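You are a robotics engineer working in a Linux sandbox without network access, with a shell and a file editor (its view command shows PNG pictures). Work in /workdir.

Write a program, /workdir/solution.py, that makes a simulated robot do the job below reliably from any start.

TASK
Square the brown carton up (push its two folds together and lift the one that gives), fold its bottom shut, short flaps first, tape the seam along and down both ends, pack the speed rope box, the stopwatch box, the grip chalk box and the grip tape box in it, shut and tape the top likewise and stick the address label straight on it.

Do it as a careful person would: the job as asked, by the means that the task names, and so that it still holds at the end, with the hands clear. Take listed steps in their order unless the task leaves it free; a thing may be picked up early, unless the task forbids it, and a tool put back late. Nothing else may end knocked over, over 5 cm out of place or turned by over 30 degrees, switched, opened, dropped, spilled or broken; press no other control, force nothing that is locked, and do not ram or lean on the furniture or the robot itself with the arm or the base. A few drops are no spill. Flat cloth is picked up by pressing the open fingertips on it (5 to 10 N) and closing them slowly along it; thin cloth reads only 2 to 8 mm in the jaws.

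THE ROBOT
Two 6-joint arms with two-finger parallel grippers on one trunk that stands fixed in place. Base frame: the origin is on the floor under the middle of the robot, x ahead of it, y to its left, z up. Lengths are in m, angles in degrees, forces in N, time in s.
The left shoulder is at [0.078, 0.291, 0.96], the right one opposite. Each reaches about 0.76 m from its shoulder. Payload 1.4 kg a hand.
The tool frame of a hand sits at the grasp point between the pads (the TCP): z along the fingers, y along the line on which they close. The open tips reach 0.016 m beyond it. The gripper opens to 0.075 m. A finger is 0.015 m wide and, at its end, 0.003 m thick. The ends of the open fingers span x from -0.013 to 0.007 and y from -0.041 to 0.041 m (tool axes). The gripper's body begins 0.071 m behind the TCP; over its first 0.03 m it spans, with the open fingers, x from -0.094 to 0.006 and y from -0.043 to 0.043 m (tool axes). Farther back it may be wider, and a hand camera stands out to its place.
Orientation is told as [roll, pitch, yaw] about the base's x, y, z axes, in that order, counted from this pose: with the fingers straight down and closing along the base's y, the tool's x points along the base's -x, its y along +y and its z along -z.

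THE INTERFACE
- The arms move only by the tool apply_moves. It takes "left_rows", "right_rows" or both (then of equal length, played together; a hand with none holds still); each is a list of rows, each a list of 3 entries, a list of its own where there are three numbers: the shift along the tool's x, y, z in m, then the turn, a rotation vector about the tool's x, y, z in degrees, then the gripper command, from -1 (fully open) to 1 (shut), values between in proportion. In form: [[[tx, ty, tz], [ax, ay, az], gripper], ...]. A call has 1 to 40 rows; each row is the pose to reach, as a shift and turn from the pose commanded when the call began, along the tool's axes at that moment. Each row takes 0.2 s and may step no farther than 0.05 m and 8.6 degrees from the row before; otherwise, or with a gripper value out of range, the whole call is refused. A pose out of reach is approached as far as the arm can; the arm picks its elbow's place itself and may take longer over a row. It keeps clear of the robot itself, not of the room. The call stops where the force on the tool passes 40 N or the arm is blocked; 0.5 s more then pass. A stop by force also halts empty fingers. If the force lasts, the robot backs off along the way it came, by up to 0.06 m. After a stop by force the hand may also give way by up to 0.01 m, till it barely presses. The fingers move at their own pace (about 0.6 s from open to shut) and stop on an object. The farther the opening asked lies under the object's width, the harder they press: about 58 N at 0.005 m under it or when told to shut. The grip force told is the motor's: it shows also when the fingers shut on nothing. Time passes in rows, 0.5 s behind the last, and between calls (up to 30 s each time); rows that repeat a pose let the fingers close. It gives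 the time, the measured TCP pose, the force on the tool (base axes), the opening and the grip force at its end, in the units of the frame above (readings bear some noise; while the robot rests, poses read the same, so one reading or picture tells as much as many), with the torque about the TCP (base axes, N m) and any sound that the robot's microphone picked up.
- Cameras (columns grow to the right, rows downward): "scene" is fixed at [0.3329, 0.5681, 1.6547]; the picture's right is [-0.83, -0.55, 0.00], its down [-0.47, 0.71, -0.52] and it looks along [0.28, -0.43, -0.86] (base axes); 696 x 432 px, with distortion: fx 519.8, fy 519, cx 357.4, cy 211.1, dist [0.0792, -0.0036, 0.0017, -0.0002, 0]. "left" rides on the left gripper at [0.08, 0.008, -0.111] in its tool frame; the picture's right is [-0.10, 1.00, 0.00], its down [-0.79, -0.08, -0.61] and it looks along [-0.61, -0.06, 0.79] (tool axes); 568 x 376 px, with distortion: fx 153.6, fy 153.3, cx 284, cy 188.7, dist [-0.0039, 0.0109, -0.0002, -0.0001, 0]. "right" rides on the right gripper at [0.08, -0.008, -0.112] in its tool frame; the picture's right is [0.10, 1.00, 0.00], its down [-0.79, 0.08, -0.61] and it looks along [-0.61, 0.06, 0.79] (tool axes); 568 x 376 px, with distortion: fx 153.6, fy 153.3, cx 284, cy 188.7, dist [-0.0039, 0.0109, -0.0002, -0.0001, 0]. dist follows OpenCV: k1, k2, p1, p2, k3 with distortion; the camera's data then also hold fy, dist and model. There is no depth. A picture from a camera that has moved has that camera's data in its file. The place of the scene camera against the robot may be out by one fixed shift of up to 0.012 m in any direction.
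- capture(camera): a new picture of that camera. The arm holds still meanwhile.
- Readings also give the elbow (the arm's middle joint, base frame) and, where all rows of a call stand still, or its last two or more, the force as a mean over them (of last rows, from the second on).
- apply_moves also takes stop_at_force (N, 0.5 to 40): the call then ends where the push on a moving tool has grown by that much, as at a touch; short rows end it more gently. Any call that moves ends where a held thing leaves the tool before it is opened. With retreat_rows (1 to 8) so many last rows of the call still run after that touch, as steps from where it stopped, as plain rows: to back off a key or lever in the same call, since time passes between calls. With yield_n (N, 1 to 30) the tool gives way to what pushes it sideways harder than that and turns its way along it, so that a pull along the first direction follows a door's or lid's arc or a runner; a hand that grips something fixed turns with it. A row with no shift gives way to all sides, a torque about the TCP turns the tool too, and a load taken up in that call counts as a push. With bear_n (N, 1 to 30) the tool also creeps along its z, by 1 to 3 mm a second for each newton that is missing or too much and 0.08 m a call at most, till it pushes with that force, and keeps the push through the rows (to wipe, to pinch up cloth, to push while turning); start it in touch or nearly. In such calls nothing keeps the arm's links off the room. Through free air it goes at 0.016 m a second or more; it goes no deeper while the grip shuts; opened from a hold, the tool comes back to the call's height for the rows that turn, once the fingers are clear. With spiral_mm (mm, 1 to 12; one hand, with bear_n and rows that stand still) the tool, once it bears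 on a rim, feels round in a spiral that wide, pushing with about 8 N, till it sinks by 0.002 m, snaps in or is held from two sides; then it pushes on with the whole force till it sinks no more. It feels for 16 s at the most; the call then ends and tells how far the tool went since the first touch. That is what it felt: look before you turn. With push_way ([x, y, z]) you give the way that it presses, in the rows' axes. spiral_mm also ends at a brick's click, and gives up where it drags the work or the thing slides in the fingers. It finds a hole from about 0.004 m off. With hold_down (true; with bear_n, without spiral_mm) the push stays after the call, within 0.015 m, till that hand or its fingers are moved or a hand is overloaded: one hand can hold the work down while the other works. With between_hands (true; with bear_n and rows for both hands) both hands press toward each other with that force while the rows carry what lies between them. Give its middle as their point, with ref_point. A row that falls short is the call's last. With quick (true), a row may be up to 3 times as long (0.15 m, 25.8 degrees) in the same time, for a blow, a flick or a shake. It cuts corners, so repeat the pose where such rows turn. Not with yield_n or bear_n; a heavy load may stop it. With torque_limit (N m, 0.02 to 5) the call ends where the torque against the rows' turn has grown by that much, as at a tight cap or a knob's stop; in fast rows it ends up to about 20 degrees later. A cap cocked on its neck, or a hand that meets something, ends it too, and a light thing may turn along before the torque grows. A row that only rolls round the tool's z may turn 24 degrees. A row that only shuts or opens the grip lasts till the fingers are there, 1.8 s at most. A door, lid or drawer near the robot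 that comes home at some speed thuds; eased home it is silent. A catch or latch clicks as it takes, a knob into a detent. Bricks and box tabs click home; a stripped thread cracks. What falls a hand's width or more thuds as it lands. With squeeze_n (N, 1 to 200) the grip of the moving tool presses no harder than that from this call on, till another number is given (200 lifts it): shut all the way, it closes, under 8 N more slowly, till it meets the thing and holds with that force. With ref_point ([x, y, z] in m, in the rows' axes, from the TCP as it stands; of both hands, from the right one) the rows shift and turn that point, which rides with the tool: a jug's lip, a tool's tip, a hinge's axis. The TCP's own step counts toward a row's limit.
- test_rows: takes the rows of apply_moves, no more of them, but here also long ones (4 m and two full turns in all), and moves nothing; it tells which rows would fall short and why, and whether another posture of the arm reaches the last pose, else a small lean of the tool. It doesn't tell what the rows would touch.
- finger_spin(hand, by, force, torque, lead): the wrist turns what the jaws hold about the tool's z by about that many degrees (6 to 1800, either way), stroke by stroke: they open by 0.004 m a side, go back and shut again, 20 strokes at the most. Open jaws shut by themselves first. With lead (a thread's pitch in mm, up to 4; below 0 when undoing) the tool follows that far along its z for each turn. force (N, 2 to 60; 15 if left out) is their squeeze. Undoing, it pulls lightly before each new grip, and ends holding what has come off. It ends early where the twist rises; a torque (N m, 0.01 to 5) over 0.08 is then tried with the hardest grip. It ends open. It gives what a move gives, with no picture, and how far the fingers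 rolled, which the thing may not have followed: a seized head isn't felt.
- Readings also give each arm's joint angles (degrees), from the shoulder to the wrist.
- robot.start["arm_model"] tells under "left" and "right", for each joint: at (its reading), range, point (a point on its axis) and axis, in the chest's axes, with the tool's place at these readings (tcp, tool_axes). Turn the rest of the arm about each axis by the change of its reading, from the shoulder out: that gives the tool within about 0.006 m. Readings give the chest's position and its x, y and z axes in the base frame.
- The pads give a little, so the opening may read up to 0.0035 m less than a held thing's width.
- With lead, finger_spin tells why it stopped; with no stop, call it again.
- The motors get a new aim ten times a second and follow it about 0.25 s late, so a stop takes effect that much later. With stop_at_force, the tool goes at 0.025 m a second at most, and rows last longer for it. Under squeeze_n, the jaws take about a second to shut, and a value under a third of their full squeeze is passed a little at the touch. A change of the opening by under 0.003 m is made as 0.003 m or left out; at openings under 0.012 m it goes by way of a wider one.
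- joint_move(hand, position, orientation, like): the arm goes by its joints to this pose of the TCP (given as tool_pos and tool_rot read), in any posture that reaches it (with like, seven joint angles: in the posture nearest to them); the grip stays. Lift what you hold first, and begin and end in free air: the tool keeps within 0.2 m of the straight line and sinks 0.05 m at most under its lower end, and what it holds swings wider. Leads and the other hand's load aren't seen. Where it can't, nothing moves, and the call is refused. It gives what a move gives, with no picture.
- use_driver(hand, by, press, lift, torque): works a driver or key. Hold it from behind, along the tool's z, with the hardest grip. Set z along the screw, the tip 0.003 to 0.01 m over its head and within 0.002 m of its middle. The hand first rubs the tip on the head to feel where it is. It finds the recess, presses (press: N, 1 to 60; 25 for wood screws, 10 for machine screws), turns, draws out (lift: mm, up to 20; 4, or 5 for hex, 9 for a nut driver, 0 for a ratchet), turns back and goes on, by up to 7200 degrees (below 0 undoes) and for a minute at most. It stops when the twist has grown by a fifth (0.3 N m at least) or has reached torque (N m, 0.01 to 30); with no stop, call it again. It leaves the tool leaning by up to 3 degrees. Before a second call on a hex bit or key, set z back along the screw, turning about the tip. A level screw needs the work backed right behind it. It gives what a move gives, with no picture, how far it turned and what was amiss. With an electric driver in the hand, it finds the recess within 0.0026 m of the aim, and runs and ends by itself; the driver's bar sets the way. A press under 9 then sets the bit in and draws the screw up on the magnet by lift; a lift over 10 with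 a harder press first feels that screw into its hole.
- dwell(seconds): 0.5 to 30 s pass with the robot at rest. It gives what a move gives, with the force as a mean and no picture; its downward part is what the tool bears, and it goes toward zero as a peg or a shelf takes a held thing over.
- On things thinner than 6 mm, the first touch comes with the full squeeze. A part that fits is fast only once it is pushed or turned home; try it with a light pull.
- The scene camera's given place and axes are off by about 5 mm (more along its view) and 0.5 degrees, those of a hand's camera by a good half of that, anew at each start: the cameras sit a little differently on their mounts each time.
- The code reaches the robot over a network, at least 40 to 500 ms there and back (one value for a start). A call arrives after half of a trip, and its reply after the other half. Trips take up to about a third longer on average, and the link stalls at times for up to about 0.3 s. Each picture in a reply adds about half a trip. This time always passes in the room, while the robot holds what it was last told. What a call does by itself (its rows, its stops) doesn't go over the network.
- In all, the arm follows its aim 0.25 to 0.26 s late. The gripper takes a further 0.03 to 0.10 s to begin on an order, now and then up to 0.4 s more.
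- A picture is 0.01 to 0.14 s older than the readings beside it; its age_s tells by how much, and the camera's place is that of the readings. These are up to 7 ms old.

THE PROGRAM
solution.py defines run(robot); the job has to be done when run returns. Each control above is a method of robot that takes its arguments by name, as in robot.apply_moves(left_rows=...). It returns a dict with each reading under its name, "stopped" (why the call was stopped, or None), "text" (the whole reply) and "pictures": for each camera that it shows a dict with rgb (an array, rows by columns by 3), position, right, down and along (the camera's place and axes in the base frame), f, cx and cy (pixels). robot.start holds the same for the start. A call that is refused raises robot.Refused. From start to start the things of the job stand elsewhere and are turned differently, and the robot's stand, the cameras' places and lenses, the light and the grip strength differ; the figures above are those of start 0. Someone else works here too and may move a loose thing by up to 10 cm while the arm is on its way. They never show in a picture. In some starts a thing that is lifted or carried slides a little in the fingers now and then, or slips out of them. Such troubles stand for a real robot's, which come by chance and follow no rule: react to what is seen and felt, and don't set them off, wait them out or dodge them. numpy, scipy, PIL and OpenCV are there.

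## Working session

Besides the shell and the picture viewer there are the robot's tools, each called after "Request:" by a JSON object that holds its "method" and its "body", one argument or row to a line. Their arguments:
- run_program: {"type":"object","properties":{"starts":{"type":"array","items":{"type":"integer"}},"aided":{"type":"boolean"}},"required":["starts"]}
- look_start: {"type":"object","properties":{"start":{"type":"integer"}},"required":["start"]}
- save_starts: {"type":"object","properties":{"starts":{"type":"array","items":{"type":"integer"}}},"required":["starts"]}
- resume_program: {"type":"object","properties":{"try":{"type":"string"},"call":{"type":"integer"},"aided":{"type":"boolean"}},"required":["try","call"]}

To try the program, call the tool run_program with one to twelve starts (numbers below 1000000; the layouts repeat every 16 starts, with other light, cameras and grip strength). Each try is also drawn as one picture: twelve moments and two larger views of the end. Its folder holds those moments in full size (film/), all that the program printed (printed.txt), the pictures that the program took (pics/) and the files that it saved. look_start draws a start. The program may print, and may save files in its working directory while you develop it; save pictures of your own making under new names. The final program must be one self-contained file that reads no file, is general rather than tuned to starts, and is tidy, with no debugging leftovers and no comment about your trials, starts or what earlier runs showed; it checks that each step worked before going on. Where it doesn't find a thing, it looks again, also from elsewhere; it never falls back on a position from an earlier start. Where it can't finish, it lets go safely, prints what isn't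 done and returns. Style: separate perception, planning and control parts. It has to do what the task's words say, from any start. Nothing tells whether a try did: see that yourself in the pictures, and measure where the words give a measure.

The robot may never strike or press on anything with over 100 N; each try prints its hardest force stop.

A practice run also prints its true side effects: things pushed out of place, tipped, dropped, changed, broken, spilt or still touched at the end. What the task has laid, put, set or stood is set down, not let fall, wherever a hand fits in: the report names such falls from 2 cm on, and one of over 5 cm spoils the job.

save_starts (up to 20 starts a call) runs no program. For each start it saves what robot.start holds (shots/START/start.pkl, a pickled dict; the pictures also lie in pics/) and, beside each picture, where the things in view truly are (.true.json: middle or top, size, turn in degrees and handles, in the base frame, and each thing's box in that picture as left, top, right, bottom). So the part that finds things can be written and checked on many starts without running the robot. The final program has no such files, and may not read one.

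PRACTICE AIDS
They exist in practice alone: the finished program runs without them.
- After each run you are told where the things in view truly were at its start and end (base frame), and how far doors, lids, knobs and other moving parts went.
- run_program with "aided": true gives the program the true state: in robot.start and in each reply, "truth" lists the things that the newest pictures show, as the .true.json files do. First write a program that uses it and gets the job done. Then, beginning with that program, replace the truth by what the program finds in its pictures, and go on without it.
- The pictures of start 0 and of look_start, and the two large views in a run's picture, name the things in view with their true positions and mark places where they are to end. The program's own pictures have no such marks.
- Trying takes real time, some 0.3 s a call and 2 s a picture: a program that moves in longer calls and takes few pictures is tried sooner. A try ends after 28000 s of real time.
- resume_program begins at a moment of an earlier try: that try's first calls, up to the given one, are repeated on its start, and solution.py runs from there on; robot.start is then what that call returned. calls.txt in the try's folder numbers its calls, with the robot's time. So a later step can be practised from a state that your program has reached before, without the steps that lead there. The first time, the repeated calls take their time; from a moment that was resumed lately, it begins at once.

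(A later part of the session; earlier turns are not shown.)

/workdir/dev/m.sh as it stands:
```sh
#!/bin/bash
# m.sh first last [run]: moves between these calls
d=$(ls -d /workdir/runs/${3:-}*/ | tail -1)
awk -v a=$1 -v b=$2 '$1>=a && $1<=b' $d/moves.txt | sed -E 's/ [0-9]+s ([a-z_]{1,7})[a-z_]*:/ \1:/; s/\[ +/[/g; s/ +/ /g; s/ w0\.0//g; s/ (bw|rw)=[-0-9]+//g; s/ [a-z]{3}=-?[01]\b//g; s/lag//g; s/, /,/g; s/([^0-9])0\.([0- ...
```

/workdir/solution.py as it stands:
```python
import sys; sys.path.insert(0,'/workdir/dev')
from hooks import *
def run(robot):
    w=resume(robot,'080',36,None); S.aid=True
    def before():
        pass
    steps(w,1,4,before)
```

```bash
cd /workdir; dev/m.sh 303 336 091; ls runs/091_start3/pics | tail -12; cat dev/t.py | head -30
```

```text
303 act:451 r [2 -1 -1] F[0 0 -1] w59.7 | [.436,-.14,.846] y-32 t90 bbf=48 fbf=47 lbf=87 lw=90
304 hold_fl:416 l [2 4 2] F[0 0 0] w74.7 | [.436,-.14,.846] y-32 t90 bbf=48 fbf=47 lbf=87 lw=90
305 hold_fl:417 l [2 4 0] F[0 0 0] w74.7 | [.436,-.14,.846] y-32 t90 bbf=48 fbf=47 lbf=87 lw=90
306 hold_fl:419 l [13 -3 3] F[3 -1 -19] w48.6 | [.434,-.141,.846] y-32 t90 bbf=90 fbf=90 lbf=90 lw=90
308 hold_fl:422 r [1 -7 0] F[0 -1 0] w59.7 | [.434,-.141,.846] y-32 t90 bbf=90 fbf=90 lbf=90 lw=90
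310 take_gu:380 r [2 3 0] F[1 1 -2] w59.7 | [.434,-.141,.846] y-32 t90 bbf=90 fbf=90 lbf=90 lw=90 rbf=90
312 take_gu:380 r [1 -1 3] F[0 0 0] w59.7 | [.434,-.141,.846] y-32 t90 bbf=90 fbf=90 lbf=90 lw=90
313 take_gu:380 r [-1 -1 2] F[-1 0 1] w59.7 | [.434,-.141,.846] y-32 t90 bbf=90 fbf=90 lbf=90 lw=90
314 take_gu:380 r [3 -2 3] F[0 0 0] w59.7 | [.434,-.141,.846] y-32 t90 bbf=90 fbf=90 lbf=90 lw=90
315 take_gu:380 r [3 -2 2] F[0 0 0] w59.7 | [.434,-.141,.846] y-32 t90 bbf=90 fbf=90 lbf=90 lw=90
316 take_gu:380 r [0 -2 2] F[0 0 0] w59.7 | [.434,-.141,.846] y-32 t90 bbf=90 fbf=90 lbf=90 lw=90
317 take_gu:380 r [0 -1 3] F[0 0 1] w21.9 | [.434,-.141,.846] y-32 t90 bbf=90 fbf=90 lbf=90 lw=90
318 act:454 r [1 -3 2] F[-1 -1 2] w21.9 | [.434,-.141,.846] y-32 t90 bbf=90 fbf=90 lbf=90 lw=90
320 run_gun:432 r [25 104 10] F[-4 -2 4] w21.9 | [.434,-.141,.846] y-32 t90 bbf=90 fbf=90 lbf=90 lw=90
321 run_gun:432 r [-4 -2 0] F[-1 -1 0] w21.9 | [.434,-.141,.846] y-32 t90 bbf=90 fbf=90 lbf=90 lw=90
323 play:430 l [12 -1 1] F[3 -1 -19] w48.6 r [-3 0 -2] F[0 0 -1] w21.9 | [.434,-.141,.846] y-32 t90 bbf=90 fbf=90 lbf=90 lw=90
324 play:430 l [9 -4 1] F[4 -3 -18] w48.6 r [0 0 -3] F[-10 1 -3] w21.9 | [.435,-.141,.846] y-32 t90 bbf=90 fbf=90 lbf=90 lw=90
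325 play:430 l [13 -2 2] F[3 -1 -19] w48.6 r [-2 1 0] F[0 0 0] w21.9 | [.435,-.141,.846] y-32 t90 bbf=90 fbf=90 lbf=90 lw=90
326 play:430 l [10 -1 0] F[3 -1 -19] w48.6 r [2 -3 5] F[-2 -1 -4] w21.9 | [.435,-.141,.846] y-32 t90 bbf=90 fbf=90 lbf=90 lw=90
327 run_gun:437 l [0 -1 3] F[-1 1 0] | [.435,-.141,.846] y-32 t90 bbf=90 fbf=90 lbf=90 lw=90
328 run_gun:439 l [2 -1 -1] F[0 0 -12] | [.435,-.141,.846] y-32 t90 bbf=90 fbf=90 lbf=90 lw=90
329 play:430 l [2 -1 0] F[0 0 -12] r [0 -2 -4] F[0 0 -1] w21.9 | [.435,-.14,.846] y-32 t90 bbf=90 fbf=75 lbf=90 lw=90
330 play:430 l [3 1 0] F[-1 1 -12] r [0 2 0] F[4 -1 0] w21.9 | [.436,-.141,.846] y-32 t90 bbf=90 fbf=75 lbf=90 lw=90
331 play:430 l [3 1 -1] F[-1 1 -13] r [-2 1 -6] F[3 -1 -1] w21.9 | [.436,-.141,.846] y-32 t90 bbf=90 fbf=75 lbf=90 lw=90
332 play:430 l [3 0 -1] F[-1 1 -13] r [-1 2 0] F[2 -3 1] w21.9 | [.436,-.141,.846] y-32 t90 bbf=90 fbf=75 lbf=90 lw=90
333 play:430 l [3 0 -1] F[-1 1 -13] r [0 1 -9] F[6 1 -1] w21.9 | [.436,-.141,.846] y-32 t90 bbf=90 fbf=75 lbf=90 lw=90
334 play:430 l [2 0 -1] F[0 -1 -13] r [2 2 7] F[1 1 0] w21.9 | [.436,-.141,.846] y-32 t90 bbf=90 fbf=75 lbf=90 lw=90
335 run_gun:442 l [3 -2 1] F[0 -1 -1] | [.436,-.141,.846] y-32 t90 bbf=78 fbf=75 lbf=89 lw=90
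336 act:456 l [1 -2 -1] F[0 0 0] | [.436,-.141,.846] y-32 t90 bbf=78 fbf=75 lbf=89 lw=90
362_right.json
362_right.png
371_right.json
371_right.png
374_right.json
374_right.png
397_right.json
397_right.png
399_left.json
399_left.png
401_right.json
401_right.png
#!/usr/bin/env python3
"""tile pictures of the newest (or given) run: t.py [-r run] [-s scale] [-c cols] [-x l,t,r,b] filter..."""
import sys,glob,argparse; sys.path.insert(0,'/workdir/dev')
from kit import *
a=argparse.ArgumentParser(); a.add_argument('-r'); a.add_argument('-s',type=float,default=1); a.add_argument('-c',type=int,default=2); a.add_argument('-x'); a.add_argument('-n',type=int,default=1); a.add_argument('-N',type=int,default=9999); a.add_argument('-o',default='a'); a.add_argument('f',nargs='*'); a=a.parse_args()
run=sorted(glob.glob('/workdir/runs/'+(a.r+'_*' if a.r else '*')))[-1]
fs=[f for f in sorted(glob.glob(run+'/pics/*.png')) if (not a.f or any(x in os.path.basename(f) for x in a.f)) and a.n<=int(os.path.basename(f).split('_')[0])<=a.N]
print(run,len(fs)); tile(fs,f'/workdir/v/{a.o}.png',a.c,a.s,list(map(int,a.x.split(','))) if a.x else None,flip=True)
```

```bash
cd /workdir; python dev/t.py -r 091 -n 370 -c 2 -s 1.3; python dev/t.py -r 091 -n 399 -c 2 -s 2.0 -o b -x 130,0,440,376
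```

```text
/workdir/runs/091_start3 5
/workdir/runs/091_start3 2
```

View /workdir/v/a.png

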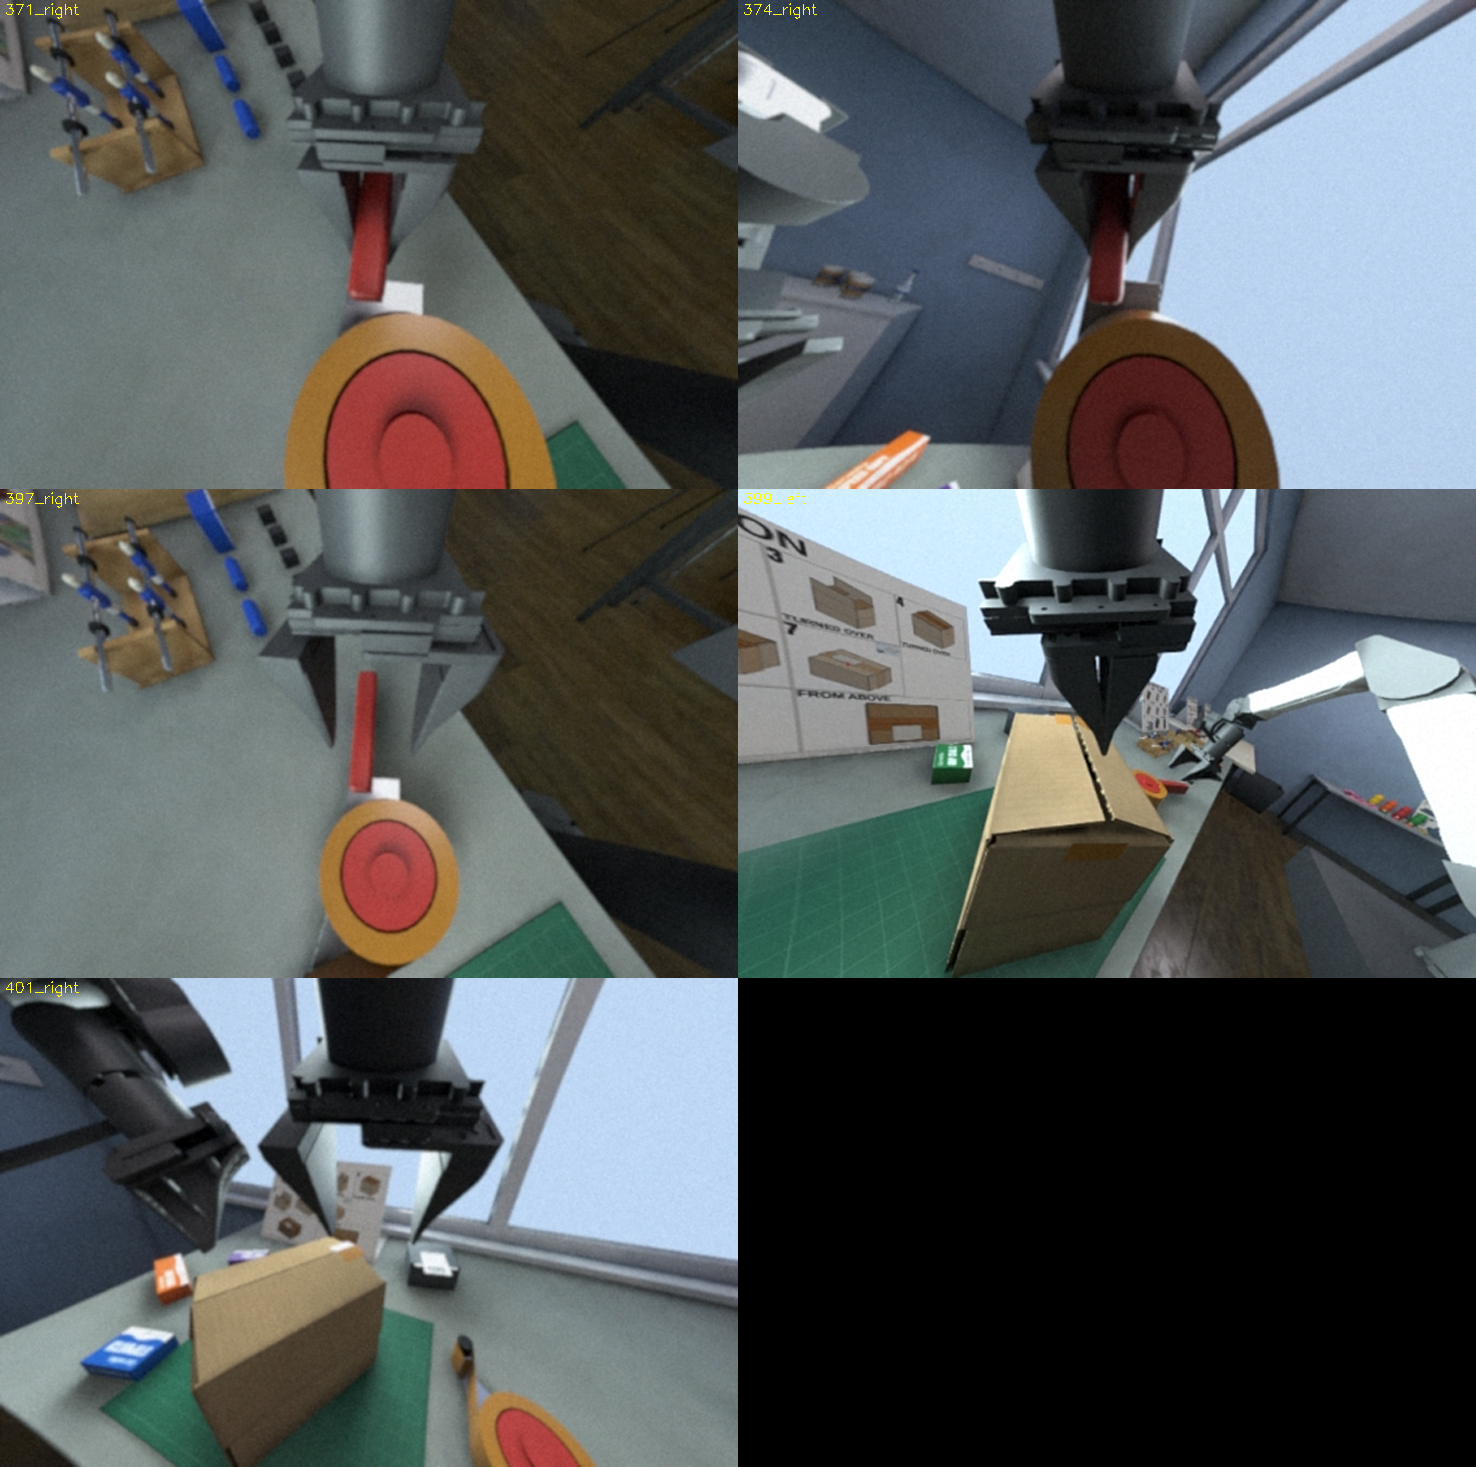

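```bash
cd /workdir; cat dev/lk.py; cat dev/hooks.py; sed -n '/^class Gun/,/^class Label/p' dev/src/05_models.py
```

```text
"""lk.py run n [n..]: draws the true (green) and the found (yellow) thing in the views of a look"""
from hooks import *
def get(run,n,kind='id'): return load(sorted(glob.glob(f'/workdir/runs/{run}*/looks/{n:04}_{kind}.pkl'))[-1])
def complete(t,g):
    if t is not None and isinstance(t,Carton): t=t.but(upper=tuple(b if np.isnan(a) else a for a,b in zip(t.upper,g.upper)),lower=tuple(b if np.isnan(a) else a for a,b in zip(t.lower,g.lower)))
    return t
if __name__=='__main__':
    ims=[]
    for n in map(int,sys.argv[2:]):
        (name,guesses,views,known,*a),T,G,top=get(sys.argv[1],n)
        f=_f=sys.modules['hooks']._identify(None,name,guesses,views,known,*a); t=complete(true_thing(name,f or guesses[0],T,G,top),guesses[0])
        print(n,name,f and (tell(f),round(f.support,2),compare(f,t)),t and tell(t))
        for v in views[-2:]:
            im=cv2.resize(v.rgb,None,fx=3,fy=3,interpolation=cv2.INTER_CUBIC)
            if f: draw(v,f.blocks(),im)
            elif t: draw(v,t.blocks(),im,col=(0,255,0))
            ims.append(cut(v,im,(t or f or guesses[0]).corners(),size=480))
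    tile(ims,'/workdir/v/a.png',min(len(ims),4 if len(ims)>6 else 3 if len(ims)>4 else 2))
"""tracing, checkpoints and truth for real runs. solution.py: from hooks import *; def run(robot): full(robot)"""
import sys,zlib,inspect,traceback; sys.path.insert(0,'/workdir/dev')
from dk import *
from sv import gauge
from scipy.optimize import least_squares
class S: n=0; TR={}; G=Pose(FREE); top=False; depth=0; w=None; aid=False; log=None; looks=0; verbose=False
def say(*a):
    if S.log is None: S.log=open('trace.txt','a')
    print(*a,file=S.log,flush=True)
def note(o):
    for t in o.get('truth',[]): S.TR[t['name'].replace('brown carton','C')]=dict(t,n=S.n)
_call=Hands.call
def call(s,control,**k):
    try: o=_call(s,control,**k)
    except s.robot.Refused as e: S.n+=1; say('   !! REFUSED',S.n,control,e); raise
    S.n+=1; note(o)
    extra=[l for l in o["text"].split("\n") if l and not l.startswith(('left_','right_','chest','clock','taken','stops so far')) and 'joints allow' not in l]
    if extra or o.get('stopped'): say('   !!',S.n,control,o.get('stopped'),str(extra)[:300])
    if control=='apply_moves':
        f=sys._getframe(1)
        while f and not f.f_code.co_filename.endswith('40_skills.py'): f=f.f_back
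        who=f'{f.f_code.co_name}:{f.f_lineno}' if f else '?'
        with open('moves.txt','a') as g:
            print(S.n,f"{s.reading['clock']:.0f}s",who,*[f"{h[0]} lag{np.round(s.lag(h)*1e3).astype(int)} F{np.round(s.exerted(h)).astype(int)} w{s.opening(h)*1e3:.1f}" for h in HANDS if h+'_rows' in k],brief(),file=g)
    return o
Hands.call=call
def fresh(): return {k:t for k,t in S.TR.items() if t['n']==S.n}
def brief():
    T=fresh(); c=T.get('C')
    return '| '+(f"{c['centre']} y{c['yaw']:.0f} t{c['tilt']} " if c else '')+' '.join(f"{''.join(w[0] for w in k.split()[1:])}={t['now']:.0f}" for k,t in sorted(T.items()) if 'now' in t and (('top' in k)==S.top or k=='C left wall'))
WALL={'right':0,'back':1,'left':2,'front':3}
def true_carton(est,T,G,top):
    if top: est=Carton(est.pose@Pose(FREE,ry(180)),180-est.shear)
    fl=[(WALL[k.split()[1]],1 if 'bottom' in k else -1,t) for k,t in T.items() if k.startswith('C ') and k.endswith('flap')]
    if len(fl)<2: return None
    sh=[t['now'] if 'back' not in k else 180-t['now'] for k,t in T.items() if k.startswith('C ') and k.endswith('wall')]
    shear=max(3.4,np.mean(sh)) if sh else est.shear
    def res(x,R0):
        c=Carton(Pose(est.pose.p+x[:3],rotation(x[3:]*500)@R0),shear); r=[]
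        for w,e,t in fl:
            h=c.hinge(w); r+=[*(h.at(Z*c.HINGE[w]*(e-1))-G.at(t['pivot'])),*(0.05*(-e*h.R[:,0]-G.R@t['axis']))]
        return r
    best=min(((least_squares(res,np.zeros(6),args=(R0,)),R0) for R0 in (est.pose.R,rx(90)@est.pose.R,ry(90)@est.pose.R)),key=lambda a:a[0].cost); x,R0=best[0].x,best[1]
    up=[np.nan]*4; lo=[np.nan]*4
    for w,e,t in fl: (up if e>0 else lo)[w]=t['now']
    c=Carton(Pose(est.pose.p+x[:3],rotation(x[3:]*500)@R0),shear,up,lo)
    if top: m=lambda a:[a[2],a[1],a[0],a[3]]; c=Carton(c.pose@Pose(FREE,ry(180)),180-shear,m(lo),m(up))
    return c.but(res=np.sqrt(2*best[0].cost/len(fl)))
def true_thing(name,est,T,G,top):
    if name=='carton': return true_carton(est,T,G,top)
    t=T.get({'tape gun':'red tape gun','label feeder':'address label'}.get(name,name))
    if t is None: return None
    P=G@Pose(t['centre'],rz(t['yaw']))
    if name=='label feeder': P=P@Pose(FREE,rz(90))@Pose((0.044,0,-0.0385))
    if name=='address label': P=P@Pose(FREE,rz(90))
    if name in Box.KINDS or name=='address label':
        if abs(wrap(P.yaw-est.pose.yaw))>90: P=P@Pose(FREE,rz(180))
    return est.but(pose=P,tilt=t['tilt'])
def tell(t):
    s=f"({t.pose.p[0]:.3f},{t.pose.p[1]:.3f},{t.pose.p[2]:.3f}) y{t.pose.yaw:.0f}"
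    if isinstance(t,Carton): s+=f" zz{t.pose.R[2,2]:.1f} sh{t.shear:.0f} up["+' '.join(f'{a:.0f}' for a in t.upper)+']'
    return s
def compare(f,t):
    if t is None: return 'no truth'
    d=(f.pose.p-t.pose.p)*1e3; r=rotvec(f.pose.R@t.pose.R.T); s=f"ERR {d[0]:.0f},{d[1]:.0f},{d[2]:.0f} y{r[2]:.1f} t{np.hypot(*r[:2]):.0f}"
    if isinstance(f,Carton): s+=f" sh{f.shear-t.shear:.0f} up["+' '.join(f'{a-b:.0f}' for a,b in zip(f.upper,t.upper))+']'
    elif t.tilt: s+=f' TILT {t.tilt}'
    return s
def dump(kind,*a):
    os.makedirs('looks',exist_ok=True)
    def strip(o):
        if isinstance(o,View): o=copy.copy(o); o.cache={}
        return [strip(x) for x in o] if type(o) is list else o
    open(f'looks/{S.n:04}_{kind}.pkl','wb').write(zlib.compress(pickle.dumps(([strip(x) for x in a],fresh_all(),S.G,S.top)),1))
def fresh_all(): return {k:t for k,t in S.TR.items() if t['n']>=S.moved}
S.moved=0
_send=Hands.send
def send(s,*a):
    try: return _send(s,*a)
    finally:
        if any(s.push[h].any() for h in HANDS) or S.w and (S.w.cargo or S.w.pinching): S.moved=S.n
Hands.send=send
def load(f): return pickle.loads(zlib.decompress(open(f,'rb').read()))
_identify=Worker.identify
def identify(w,name,guesses,views,*a):
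    t0=time.process_time(); f=_identify(w,name,guesses,views,*a); dump('id',name,list(guesses),views,*a)
    T=fresh_all(); t=true_thing(name,f or guesses[0],T,S.G,S.top)
    say(' '*S.depth+f"  ~{S.n} {name} {len(views)}v",'NOT FOUND' if f is None else f"{tell(f)} sup{f.support:.2f} {compare(f,t)}",f'{time.process_time()-t0:.1f}s','' if f or not t else 'true '+tell(t))
    if S.aid and t is not None:
        g=f or guesses[0]
        if name=='carton': t=t.but(upper=tuple(b if np.isnan(a) else min(a,90) for a,b in zip(t.upper,g.upper)),lower=g.lower,pose=g.put(*t.pose.p[:2],g.pose.yaw-rotvec(g.pose.R@t.pose.R.T)[2]).pose)
        return t
    return f
Worker.identify=identify
_cargo=Worker.check_cargo
def check_cargo(w,hand,views):
    c=w.cargo[hand]; tool=w.hands.pose(hand); before=c.thing; dump('cargo',c.name,c.thing,tool,views,w.in_sight(c.name))
    try: return _cargo(w,hand,views)
    finally:
        t=fresh_all().get({'tape gun':'red tape gun'}.get(c.name,c.name)); d=c.thing.pose.p-before.pose.p
        say(' '*S.depth+f"  ~{S.n} cargo {c.name} moved {np.round(d*1e3)} {np.round(rotvec(c.thing.pose.R@before.pose.R.T))} sup{getattr(c.thing,'support',0):.2f}",
            '' if not t else f"ERR(tool) {np.round((c.thing.pose.p-tool.local(S.G.at(t['centre'])))*1e3)} tilt {t['tilt']} mine {math.degrees(math.acos(np.clip((tool@c.thing.pose).R[2,2],-1,1))):.0f}")
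Worker.check_cargo=check_cargo
_stock=Worker.stock
def stock(w,views):
    dump('stock',views,w.hands.arms); _stock(w,views)
    pickle.dump(w.lens,open('lens.pkl','wb')); W=w.things
    if 'C' in S.TR:
        o=things(S.TR); o['tape gun']=o.get('gun'); o['label feeder']=o.get('feeder'); N_=[n for n in ['carton','tape gun',*Box.KINDS] if W.get(n) and o.get(n)]
        S.G=gauge([W[n] for n in N_],[o[n] for n in N_])
        for n,f in W.items(): say('   ',n,f and tell(f),compare(f,true_thing(n,f,S.TR,S.G,False)) if f and o.get(n) else '')
Worker.stock=stock
def checkpoint(w,name):
    H=w.hands; keep=H.robot,H.reading,w.lens; H.robot=None; H.reading={k:v for k,v in H.reading.items() if k not in('pictures','truth')}; w.lens=None
    with open('states.pkl','ab') as f: pickle.dump((S.n,name,pickle.dumps((w,S.TR,S.G,S.top,S.moved))),f)
    H.robot,H.reading,w.lens=keep
def traced(f,name):
    @functools.wraps(f)
    def g(w,*a,**k):
        checkpoint(w,name); say(' '*S.depth+f"{S.n} {w.hands.reading['clock']:.0f}s {name}",*[x if isinstance(x,(str,int)) else tell(x) for x in a if isinstance(x,(str,int,Thing))]); S.depth+=1
        try: return f(w,*a,**k)
        except Failed as e: say(' '*S.depth+f'{S.n} FAILED in {name}: {e}'); raise
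        finally: S.depth-=1
    return g
QUIET={'mat_front','mat_right','glide_poses','box_at','look_at_flaps','sealing_place','tumbling_place','take_by_the_sides','leave_the_sides','bring'}
for n,f in list(sol.__dict__.items()):
    if inspect.isfunction(f) and f.__code__.co_filename.endswith('40_skills.py') and f.__code__.co_varnames[:1]==('worker',) and n not in QUIET and not n.endswith('_needs'):
        sol.__dict__[n]=globals()[n]=traced(f,n)
for n in ('recover','finish','survey'): setattr(Worker,n,traced(getattr(Worker,n),n))
sol.STEPS=tuple((a,getattr(sol,f.__name__,None) or getattr(Worker,f.__name__)) for a,f in sol.STEPS)
_turned=sol.turn_over
def _print(*a): say('   PRINT',*a)
sol.print=lambda *a:(print(*a),_print(*a))
_to=sol.turned_over
def _turned_over(c):
    if sys._getframe(1).f_code.co_name=='turn_over': S.top=True
    return _to(c)
sol.turned_over=_turned_over
def restore(run,n,name=None):
    d=sorted(glob.glob(f'/workdir/runs/{run}*'))[-1]; f=open(d+'/states.pkl','rb')
    while True:
        k,nm,b=pickle.load(f)
        if k==n and name in(None,nm): break
    w,S.TR,S.G,S.top,S.moved=pickle.loads(b); S.n=n; S.w=w; w.lens=pickle.load(open(d+'/lens.pkl','rb'))
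    return w
def resume(robot,run,n,name=None):
    w=restore(run,n,name); H=w.hands; H.robot=robot; pickle.dump(w.lens,open('lens.pkl','wb'))
    if 'left_tool_pos' in robot.start:
        gap=max(H.read_pose(h).gap(Pose(robot.start[h+'_tool_pos'],from_rpy(*robot.start[h+'_tool_rot'])))[0] for h in HANDS)
        assert gap<0.004,f'wrong call {gap}'
    return w
def steps(w,first=0,last=99,before=None):
    try:
        if before: before()
        for what,step in sol.STEPS[first:last]: step(w)
        print('DONE')
    except (Failed,w.hands.robot.Refused) as e: sol.print('STOPPED',e); return
    except Exception: say(traceback.format_exc()); raise
    if last>=len(sol.STEPS): w.finish()
    else: checkpoint(w,'end'); say(S.n,'end')
def begin(robot):
    note(robot.start); S.w=Worker(robot); return S.w
def full(robot,last=99): steps(begin(robot),0,last)
class Gun(Thing):
    """The tape gun: x from the handle toward the roller, z along the axis of its roll."""

    HEIGHT = TABLE + 0.029
    ROLLER, CENTRE_OF_MASS, WEIGHT = vec(0.141, -0.05, 0), vec(0.02, 0, -0.005), 4.5
    PARTS = [(Block, (-0.087, -0.0177, -0.001), (0.127, 0.02, 0.028), "red"),
             (Disc, (0.0365, 0.01, -0.001), (0.108, 0.108, 0.048), "tape"),
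             (Disc, (0.0365, 0.01, 0.0), (0.07, 0.07, 0.048), "red"),
             (Disc, (0.141, -0.05, -0.003), (0.024, 0.024, 0.05), "dark")]

    def blocks(self):
        return [kind(self.pose @ Pose(place), size, material) for kind, place, size, material in self.PARTS]

    def hull(self):
        return self.blocks() + [Block(self.pose @ Pose((0.1, -0.02, -0.003), rz(-35)), (0.09, 0.05, 0.052))]


class Label(Thing):
```

```bash
cd /workdir; cat dev/src/08_seeing.py
```

```text
# =====================================================================================
# Perception: colours, edges, and fitting a model to pictures
# =====================================================================================

# Hue and its tolerance, then the ranges of saturation and brightness, all relative to the colour of the table.
COLOURS = {"card": (-51, 17, (0.17, 0.44), (-1.15, 9)), "tape": (-58, 12, (0.47, 9), (-1.6, 9)),
           "orange": (-42, 22, (0.24, 9), (-1.6, 9)), "red": (-2, 14, (0.35, 9), (-1.8, 9)),
           "purple": (63, 17, (0.18, 9), (-2.2, 9)), "blue": (132, 20, (0.18, 9), (-2.2, 9)),
           "green": (211, 10, (0.22, 9), (-2.2, 9)), "mat": (195, 8, (0.2, 0.85), (-2, 9)),
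           "white": (0, 400, (-1, 0.15), (0.12, 9)), "dark": (0, 400, (-1, 0.3), (-9, -0.55)),
           "drawing": (-45, 25, (0.13, 9), (-2, 0.3))}
PRINTED = [colour for colour, _ in Box.KINDS.values()]
DAB = cv2.getStructuringElement(cv2.MORPH_ELLIPSE, (9, 9))


def within(values, low, high, blur):
    return np.clip(0.5 + np.minimum(values - low, high - values) / blur, 0, 1)


def tints(rgb):
    """Red and blue against green, and brightness, on a logarithmic scale."""
    r, g, b = np.moveaxis(np.log(np.asarray(rgb, np.float32) + 8), -1, 0)
    return np.stack([r - g, b - g, (r + g + b) / 3], -1)


def sample(image, pixels, outside=0.0):
    flat = np.ascontiguousarray(pixels.reshape(len(pixels), -1, 2), np.float32)
    values = cv2.remap(image, flat, None, cv2.INTER_LINEAR, borderValue=(outside,) * 4)
    return values.reshape(pixels.shape[:-1] + image.shape[2:])


class View(Camera):
    """A picture with its camera, and with what the robot itself covers in it."""

    STEP = 4

    def __init__(self, picture, name):
        super().__init__(picture)
        self.name, self.rgb = name, np.ascontiguousarray(picture["rgb"], np.uint8)
        self.hidden = np.zeros(self.rgb.shape[:2], bool)
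        self.angles, self.clear_to, self.neutral, self.cache = None, None, vec(-0.08, -0.02, 4.9), {}

    def coarse_rays(self):
        if "rays" not in self.cache:
            rows, columns = self.hidden.shape
            pixels = np.stack(np.meshgrid(np.arange(2, columns, self.STEP), np.arange(2, rows, self.STEP)), -1)
            self.cache["rays"] = self.bearings(pixels).reshape(*pixels.shape[:2], 3)
        return self.cache["rays"] @ self.pose.R.T

    def mark_robot(self, balls):
        rays, centres, radii = self.coarse_rays(), balls[:, :3] - self.pose.p, balls[:, 3]
        along = rays @ centres.T
        covered = (along > 0) & ((centres ** 2).sum(1) - along ** 2 < radii ** 2)
        self.clear_to = np.where(self.hidden, np.float32(0), self.in_full(np.where(covered, along - radii, 9).min(-1)))
        self.clear_to = self.behind([TRUNK]).clear_to

    def in_full(self, depth):
        return cv2.resize(cv2.erode(depth.astype(np.float32), np.ones((3, 3), np.uint8)), self.hidden.shape[::-1],
                          interpolation=cv2.INTER_NEAREST)

    def behind(self, blocks):
        """This view with what these blocks cover taken as unseen."""
        rays, view = self.coarse_rays(), copy.copy(self)
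        depth = Blocks(blocks).hits(self.pose.p, rays.reshape(-1, 3)).min(0, initial=9).reshape(rays.shape[:2])
        view.clear_to = np.minimum(self.clear_to, self.in_full(depth))
        return view

    def shows(self, points, pixels=None):
        """Which of these points lie in the picture and are not covered."""
        pixels = self.project(points) if pixels is None else pixels
        return sample(self.clear_to, pixels) > np.linalg.norm(points - self.pose.p, axis=-1)

    def table_tints(self):
        rays = self.coarse_rays()
        points = self.pose.p + rays * ((TABLE - self.pose.p[2]) / np.minimum(rays[..., 2:], -1e-3))
        found = tints(self.rgb[2::self.STEP, 2::self.STEP])
        pale = np.hypot(found[..., 0] + 0.08, found[..., 1] + 0.02) < 0.16
        return found[pale & (abs(points[..., :2] - (0.54, -0.05)) < (0.14, 0.55)).all(-1) & self.shows(points)]

    def balance(self, neutral):
        """Takes over the camera's colour of the table, at the brightness that the table has in this picture."""
        table = self.table_tints()
        self.neutral, self.cache = np.r_[neutral[:2], np.median(table[:, 2]) if len(table) > 150 else neutral[2]], {}

    def tint(self):
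        if "tint" not in self.cache:
            self.cache["tint"] = tints(cv2.GaussianBlur(self.rgb, (0, 0), 0.6)) - self.neutral.astype(np.float32)
        return self.cache["tint"]

    def likeness(self, material):
        """From 0 to 1, how much each pixel looks like this material."""
        if material not in self.cache:
            red, blue, brightness = np.moveaxis(self.tint(), -1, 0)
            hue, tolerance, saturations, brightnesses = COLOURS[material]
            tolerance = tolerance + 22 * (self.rgb.max(-1) > 244)
            like = (within(wrap(np.degrees(np.arctan2(blue, red)) - hue), -tolerance, tolerance, 8)
                    * within(np.hypot(red, blue), *saturations, 0.08)
                    * within(brightness, *brightnesses, 0.25)).astype(np.float32)
            self.cache[material] = cv2.morphologyEx(like, cv2.MORPH_CLOSE, DAB) if material in PRINTED else like
        return self.cache[material]


def all_lines(blocks):
    return np.vstack([block.lines() for block in blocks])


class Edges:
    """Short pieces of a model's edges in one view, each with the picture's edges that lie across its normal."""

    PEAKS = 4

    def __init__(self, view, blocks, others, reach):
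        self.view, lines = view, all_lines(blocks)
        counts = np.linalg.norm(lines[:, 1] - lines[:, 0], axis=1) * view.K[0, 0] / np.linalg.norm(lines.mean(1) - view.pose.p, axis=1)
        counts = np.where(counts < 2.5, 0, np.ceil(np.minimum(counts, 150) / 11)).astype(int)
        self.line = np.repeat(np.arange(len(lines)), counts)
        self.share = np.concatenate([(np.arange(n) + 0.5) / n for n in counts])
        self.points = self.on(lines)
        along = (lines[self.line, 1] - lines[self.line, 0]) / counts[self.line, None] * 0.3
        self.pixels = view.project(self.points)
        self.tangent = view.project(self.points + along) - self.pixels
        length = np.linalg.norm(self.tangent, axis=1) + 1e-9
        self.normal = self.tangent[:, ::-1] * (-1, 1) / length[:, None]
        self.offsets, self.weights = np.zeros((2, len(self.line), self.PEAKS))
        self.gradient = np.zeros((len(self.line), 3))
        self.keep((length > 0.7) & (length < 20))
        if len(self.line):
            self.keep(view.shows(self.points[:, None], self.pixels[:, None] + vec(-3, 0, 3)[:, None] * self.normal[:, None]).all(1))
        sides = self.visible_sides(blocks, others) if len(self.line) else None
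        if len(self.line):
            self.gradient = np.stack([((view.project(self.points + 1e-4 * axis) - self.pixels) * self.normal).sum(1) / 1e-4
                                      for axis in np.eye(3)], 1)
            self.measure(sides, reach)

    def on(self, lines):
        return lines[self.line, 0] + self.share[:, None] * (lines[self.line, 1] - lines[self.line, 0])

    def keep(self, which):
        for name in ("line", "share", "points", "pixels", "tangent", "normal", "offsets", "weights", "gradient"):
            setattr(self, name, getattr(self, name)[which])

    def visible_sides(self, blocks, others):
        """Drops hidden pieces and seams within a plane; returns the materials on the two sides of the others."""
        view, scene = self.view, Blocks(blocks + others)
        rays = self.points - view.pose.p
        distance = np.linalg.norm(rays, axis=1)
        seen = scene.hits(view.pose.p, rays / distance[:, None]).min(0) > distance - 0.002
        self.keep(seen)
        if not seen.any():
            return None
        own = {block.material for block in blocks}
        kinds = np.array([block.material if block.material in own else "" for block in blocks + others])
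        materials, normals, spots = [], [], []
        for side in (-0.8, 0.8):
            rays = view.bearings(self.pixels + side * self.normal) @ view.pose.R.T
            hits = scene.hits(view.pose.p, rays)
            block, depth = hits.argmin(0), hits.min(0)
            spots.append(view.pose.p + rays * np.minimum(depth, 9)[:, None])
            local = np.einsum("nj,njk->nk", spots[-1] - scene.p[block, 0], scene.R[block])
            normals.append(scene.R[block, :, (abs(local) - scene.half[block, 0]).argmax(1)])
            materials.append(np.where(depth < 9, kinds[block], ""))
        flush = (abs((normals[0] * normals[1]).sum(1)) > 0.97) & (abs(((spots[0] - spots[1]) * normals[0]).sum(1)) < 0.003)
        real = (materials[0] != materials[1]) | (~flush & (materials[0] != ""))
        self.keep(real)
        return materials[0][real], materials[1][real]

    def measure(self, sides, reach):
        """Finds the strongest edges across each piece, weighted by how well the colours beside them fit."""
        half = int(np.clip(reach * np.median(np.linalg.norm(self.gradient, axis=1)), 3, 25)) + 3
        steps = np.arange(-half, half + 0.1, 0.5)
        grid = (self.pixels[:, None, None] + steps[:, None, None] * self.normal[:, None, None]
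                + vec(-1.2, -0.4, 0.4, 1.2)[:, None] * self.tangent[:, None, None])
        profile = sample(self.view.tint(), grid).mean(2)
        slope = np.linalg.norm(profile[:, 2:] - profile[:, :-2], axis=-1)[:, 4:-4]
        middle, before, after = slope[:, 1:-1], slope[:, :-2], slope[:, 2:]
        weights = np.where((middle > before) & (middle >= after), middle ** 2 / (middle ** 2 + 0.04 ** 2), 0)
        offsets = steps[6:-6] + 0.25 * np.clip((after - before) / (2 * middle - before - after + 1e-9), -1, 1)
        clear = self.view.shows(self.points[:, None, None], grid).all(2)
        weights *= clear[:, :-12] & clear[:, 12:]
        for material in set(np.concatenate(sides)) - {""}:
            likeness = sample(self.view.likeness(material), grid).mean(2)
            beside = [(likeness[:, :-12] + likeness[:, 2:-10]) / 2, (likeness[:, 10:-2] + likeness[:, 12:]) / 2]
            least = 0.5 if material in PRINTED else 0.15
            for own, other, like in zip(sides, sides[::-1], beside):
                weights[own == material] *= least + (1 - least) * like[own == material]
                weights[(own != material) & (other == material)] *= 1 - 0.85 * like[(own != material) & (other == material)]
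        best = np.argsort(-weights, axis=1)[:, :self.PEAKS]
        self.offsets, self.weights = np.take_along_axis(offsets, best, 1), np.take_along_axis(weights, best, 1)


def match_edges(shifts, offsets, weights, blur):
    """For pieces shifted along their normals: how well each is matched, and the offset that draws it."""
    nearness = weights * np.exp(-0.5 * ((shifts[..., None] - offsets) / blur) ** 2)
    matched = nearness.sum(-1)
    return matched, (nearness * offsets).sum(-1) / (matched + 1e-9)


def fit(vary, spread, views, others=(), reach=0.012, rounds=2):
    """The thing vary(x) that best fits the edges in the views, for x about as large as `spread`.

    It carries `support` (the share of its edges that were found), `score` and the uncertainty of x (`doubt`)."""
    x, spread, rng = np.zeros(len(spread)), np.asarray(spread, float), np.random.default_rng(0)
    for turn in range(rounds):
        blocks = vary(*x).blocks()
        edges = [Edges(view, blocks, list(others), reach / (1 + turn)) for view in views]
        lines = all_lines(blocks)
        motions = [(all_lines(vary(*(x + 0.01 * step)).blocks()) - lines) * 100 for step in np.diag(spread)]
        J = np.vstack([np.stack([(e.gradient * e.on(motion)).sum(1) for motion in motions], 1) for e in edges])
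        offsets, weights = np.vstack([e.offsets for e in edges]), np.vstack([e.weights for e in edges])
        tries = rng.normal(size=(1 if turn else 16, len(x))) * (0 if turn else 0.7)
        tries[0] = 0
        for blur in (1.2, 1.0, 0.8, 0.8, 0.8) if turn else (3, 2.4, 2, 1.6, 1.3, 1.0, 1.0, 0.8, 0.8):
            matched, drawn = match_edges(tries @ J.T, offsets, weights, blur)
            weight = matched / (matched + 0.15) / blur ** 2 / 3
            normal = np.einsum("sm,mi,mj->sij", weight, J, J, optimize=True) + np.eye(len(x))
            tries = np.linalg.solve(normal, ((weight * drawn) @ J - x / spread)[..., None])[..., 0]
        scores = (np.log(1 + matched / 0.15) - 0.5).sum(1) / 3 - 0.5 * ((tries + x / spread) ** 2).sum(1)
        best = scores.argmax()
        x = x + spread * tries[best]
    return vary(*x).but(support=np.minimum(matched[best], 1).sum() / (len(J) + 5), score=scores[best], pieces=len(J),
                        doubt=spread * np.sqrt(np.diag(np.linalg.inv(normal[best]))))


def search(thing, views, extent, turns, places=3, each=4):
    """Guesses at which the thing's colours fill its shape, within this extent (x, y) about its pose and among these turns.

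    Yields some guesses for each of the best places."""
    cell, layer = 0.005, 0.025
    parts = [(b.material, b.inner_points(0.012) - thing.pose.p * (1, 1, 0)) for b in thing.marks()]
    reach = int(max(np.linalg.norm(points[:, :2], axis=1).max() for _, points in parts) / cell) + 2
    xs, ys = [np.arange(-int(half / cell) - reach, int(half / cell) + reach + 1) * cell for half in extent]
    plane = np.stack(np.meshgrid(xs, ys, [0], indexing="ij"), -1)[:, :, 0] + thing.pose.p * (1, 1, 0)
    slices = {}
    for material, points in parts:
        for level in set(np.round(points[:, 2] / layer)):
            slices.setdefault((material, level), []).append(points[np.round(points[:, 2] / layer) == level])
    scores = np.zeros((len(turns), len(xs) - 2 * reach, len(ys) - 2 * reach))
    for (material, _), points in slices.items():
        points = np.vstack(points)
        level, votes, seen = plane + Z * points[:, 2].mean(), 0, 0
        for view in views:
            pixels = view.project(level)
            shows = view.shows(level, pixels)
            votes, seen = votes + shows * sample(view.likeness(material), pixels), seen + shows
        votes = ((votes + 0.1) / (seen + 1)).astype(np.float32)
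        for k, turn in enumerate(turns):
            cells = np.round((points @ rz(turn).T)[:, :2] / cell).astype(int) + reach
            stamp = np.zeros((2 * reach + 1, 2 * reach + 1), np.float32)
            np.add.at(stamp, tuple(cells.T), 1)
            scores[k] += cv2.matchTemplate(votes, stamp, cv2.TM_CCORR)
    scores /= sum(len(points) for _, points in parts)
    for _ in range(places):
        guesses, around = [], np.unravel_index(scores.argmax(), scores.shape)[1:]
        for _ in range(each):
            k, i, j = np.unravel_index(scores.argmax(), scores.shape)
            guesses.append(thing.varied(xs[i + reach], ys[j + reach], turns[k]).but(filled=scores[k, i, j]))
            scores[abs(np.array(turns) - turns[k]) < 16, max(i - 3, 0):i + 4, max(j - 3, 0):j + 4] = 0
        scores[:, max(around[0] - 12, 0):around[0] + 13, max(around[1] - 12, 0):around[1] + 13] = 0
        yield guesses


def hulls(things):
    return [block for thing in things for block in thing.hull()]


def find(thing, views, extent, turns, known=(), each=4):
    """The thing where the views show it, within an extent about its pose and at one of these turns from it; or None."""
    others = hulls(known)
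    for guesses in search(thing, [view.behind(others) for view in views], extent, turns, each=each):
        best = max((fit(guess.varied, (0.008, 0.008, 8), views, others, 0.014) for guess in guesses), key=lambda t: t.score)
        best = max(best, fit(best.varied, (0.014, 0.014, 10), views, others, 0.022), key=lambda t: t.score)
        if best.support > thing.SUPPORT:
            return best
    return None
```

```bash
cd /workdir; cat runs/058*/solution.py; cut -c1-250 runs/058*/printed.txt | head -50
```

```text
import sys; sys.path.insert(0,'/workdir/dev')
from fl import *
def run(robot):
    H=resume(robot,'057',237)
    def see(tag): H.look('scene'); state(tag); force(H)
    B=truebody(); print(B.p,B.yaw)
    H.move('left',Way(astride(B,45,0.04)[0],OPEN),curved=True); H.move('left',astride(B,45,0.005)[0],speed=0.05)
    H.move('left',*[Way(*astride(B,th),push=-f*Z) for th,f in ((55,5),(65,9),(75,12),(85,14),(90,16))],speed=0.04,rest=3); see('straddle'); H.look('left')
    B=truebody(); print(B.p,B.yaw)
    T=Taper(H,B,B.yaw+180); st=T.step; T.hold=16; W=T.W
    st(-0.14,0.03,80,look=False,curved=True,speed=0.1); st(-0.135,-0.05,85,look=False); st(-0.115,-0.05,85,(5,0)); st(-0.115,-0.005,85,(5,0),False)
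    st(-0.115,0.0,85,(1,0),False); st(-0.112,0.024,82,look=False); st(-0.09,0.022,80,look=False); st(-0.09,0.012,80,(0,-5),False); st(-0.04,0.012,80,(1,-5),False); st(0.0,0.012,80,(1,-5))
    T.hold=0
    H.move('left',Way(push=FREE),H.target('left')+0.03*Z,Way(H.target('left')+0.04*Z+0.03*B.R[:,1],SHUT),holder(W,0.03),speed=0.08); H.move('left',holder(W),Way(push=-12*Z),speed=0.05,rest=2); T.see('holder')
    T.hold=12
    st(0.05,0.012,60,(1,-5),False); st(0.09,0.012,45,(1,-5)); st(0.097,0.012,42,(0,-1),False); st(0.125,0.02,38,look=False); st(0.125,-0.008,38,look=False); st(0.115,-0.01,38,(-5,0)); st(0.115,-0.05,38,(-5,0))
    st(0.115,-0.05,50,(-3,0)); st(0.12,-0.05,62,(-3,0)); st(0.15,-0.05,62)
    T.tile(60)
[ 0.4859 -0.069   0.846 ] -29.999999999999996
#241 straddle C[0.444, -0.13, 0.846] y-31 t90 wall 87.4 bot[b90 f90 l90 r90] top[b0 f1 l0 r0?]
      F [[2.7, -1.3, -18.0], [0.5, -0.2, -0.8]] err [[-14.0, 7.0, -6.0], [1.0, 0.0, 4.0]]
[ 0.4861 -0.0667  0.846 ] -31.0
#247 (-0.115, -0.05, 85, (5, 0)) C[0.446, -0.129, 0.846] y-30 t90 wall 87.4 bot[b90 f90 l90 r90] top[b1 f0 l0 r0?]
     roller by arm [-107.    1.  -48.] gun true-arm [-5.  7.  1.] F [ 7.4  1.9 -3.3]
   !! 248 apply_moves None ['heard: rip']
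   !! 253 apply_moves None ['heard: rip']
   !! 254 apply_moves None ['heard: rip']
#256 (0.0, 0.012, 80, (1, -5)) C[0.446, -0.129, 0.846] y-30 t90 wall 87.4 bot[b90 f90 l90 r90] top[b1 f0 l0 r0?]
     roller by arm [ 6. -2. 11.] gun true-arm [-1.  5.  1.] F [ 1.2  0.6 -4.9]
   !! 258 apply_moves None ['heard: rip']
#260 holder C[0.446, -0.129, 0.846] y-30 t90 wall 87.4 bot[b90 f90 l90 r90] top[b1 f0? l0 r0?]
     roller by arm [ 7. -2. 11.] gun true-arm [-1.  4.  1.] F [ 1.3  1.1 -4.6]
   !! 261 apply_moves None ['heard: rip, rip']
   !! 262 apply_moves None ['heard: rip, rip, rip']
#264 (0.09, 0.012, 45, (1, -5)) C[0.446, -0.129, 0.846] y-30 t90 wall 87.4 bot[b90 f90 l90 r90] top[b1 f0? l0 r0?]
     roller by arm [96. -5.  9.] gun true-arm [-5.  4.  1.] F [ 1.8  1.3 -5.5]
   !! 268 apply_moves None ['heard: snap']
#270 (0.115, -0.01, 38, (-5, 0)) C[0.454, -0.132, 0.846] y-27 t90 wall 87.4 bot[b90 f90 l90 r90] top[b2 f0? l0 r0?]
     roller by arm [63. 41. 10.] gun true-arm [-3.  2.  1.] F [2.5 1.6 0.2]
#273 (0.115, -0.05, 38, (-5, 0)) C[0.454, -0.132, 0.846] y-27 t90 wall 87.4 bot[b90 f90 l90 r90] top[b2 f0? l0 r0?]
     roller by arm [51. 30.  7.] gun true-arm [-3.  2.  2.] F [ 2.8  0.7 -7. ]
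   !! 274 apply_moves None ['heard: rip']
#276 (0.115, -0.05, 50, (-3, 0)) C[0.454, -0.132, 0.846] y-27 t90 wall 87.4 bot[b90 f90 l90 r90] top[b2 f0? l0 r0?]
     roller by arm [62. -2. 10.] gun true-arm [-3.  3.  1.] F [ 1.7 -0.4 -6.1]
#279 (0.12, -0.05, 62, (-3, 0)) C[0.454, -0.132, 0.846] y-27 t90 wall 87.4 bot[b90 f90 l90 r90] top[b2 f0? l0 r0?]
     roller by arm [ 64. -18.  12.] gun true-arm [-2.  3.  1.] F [ 1.4  0.5 -5. ]
   !! 280 apply_moves None ['heard: rip']
#282 (0.15, -0.05, 62, (0, 0)) C[0.454, -0.132, 0.846] y-27 t90 wall 87.4 bot[b90 f90 l90 r90] top[b2 f0? l0 r0?]
     roller by arm [146.  -3. -34.] gun true-arm [-3.  3. -1.] F [-0.6 -5.7 -2.5]
```

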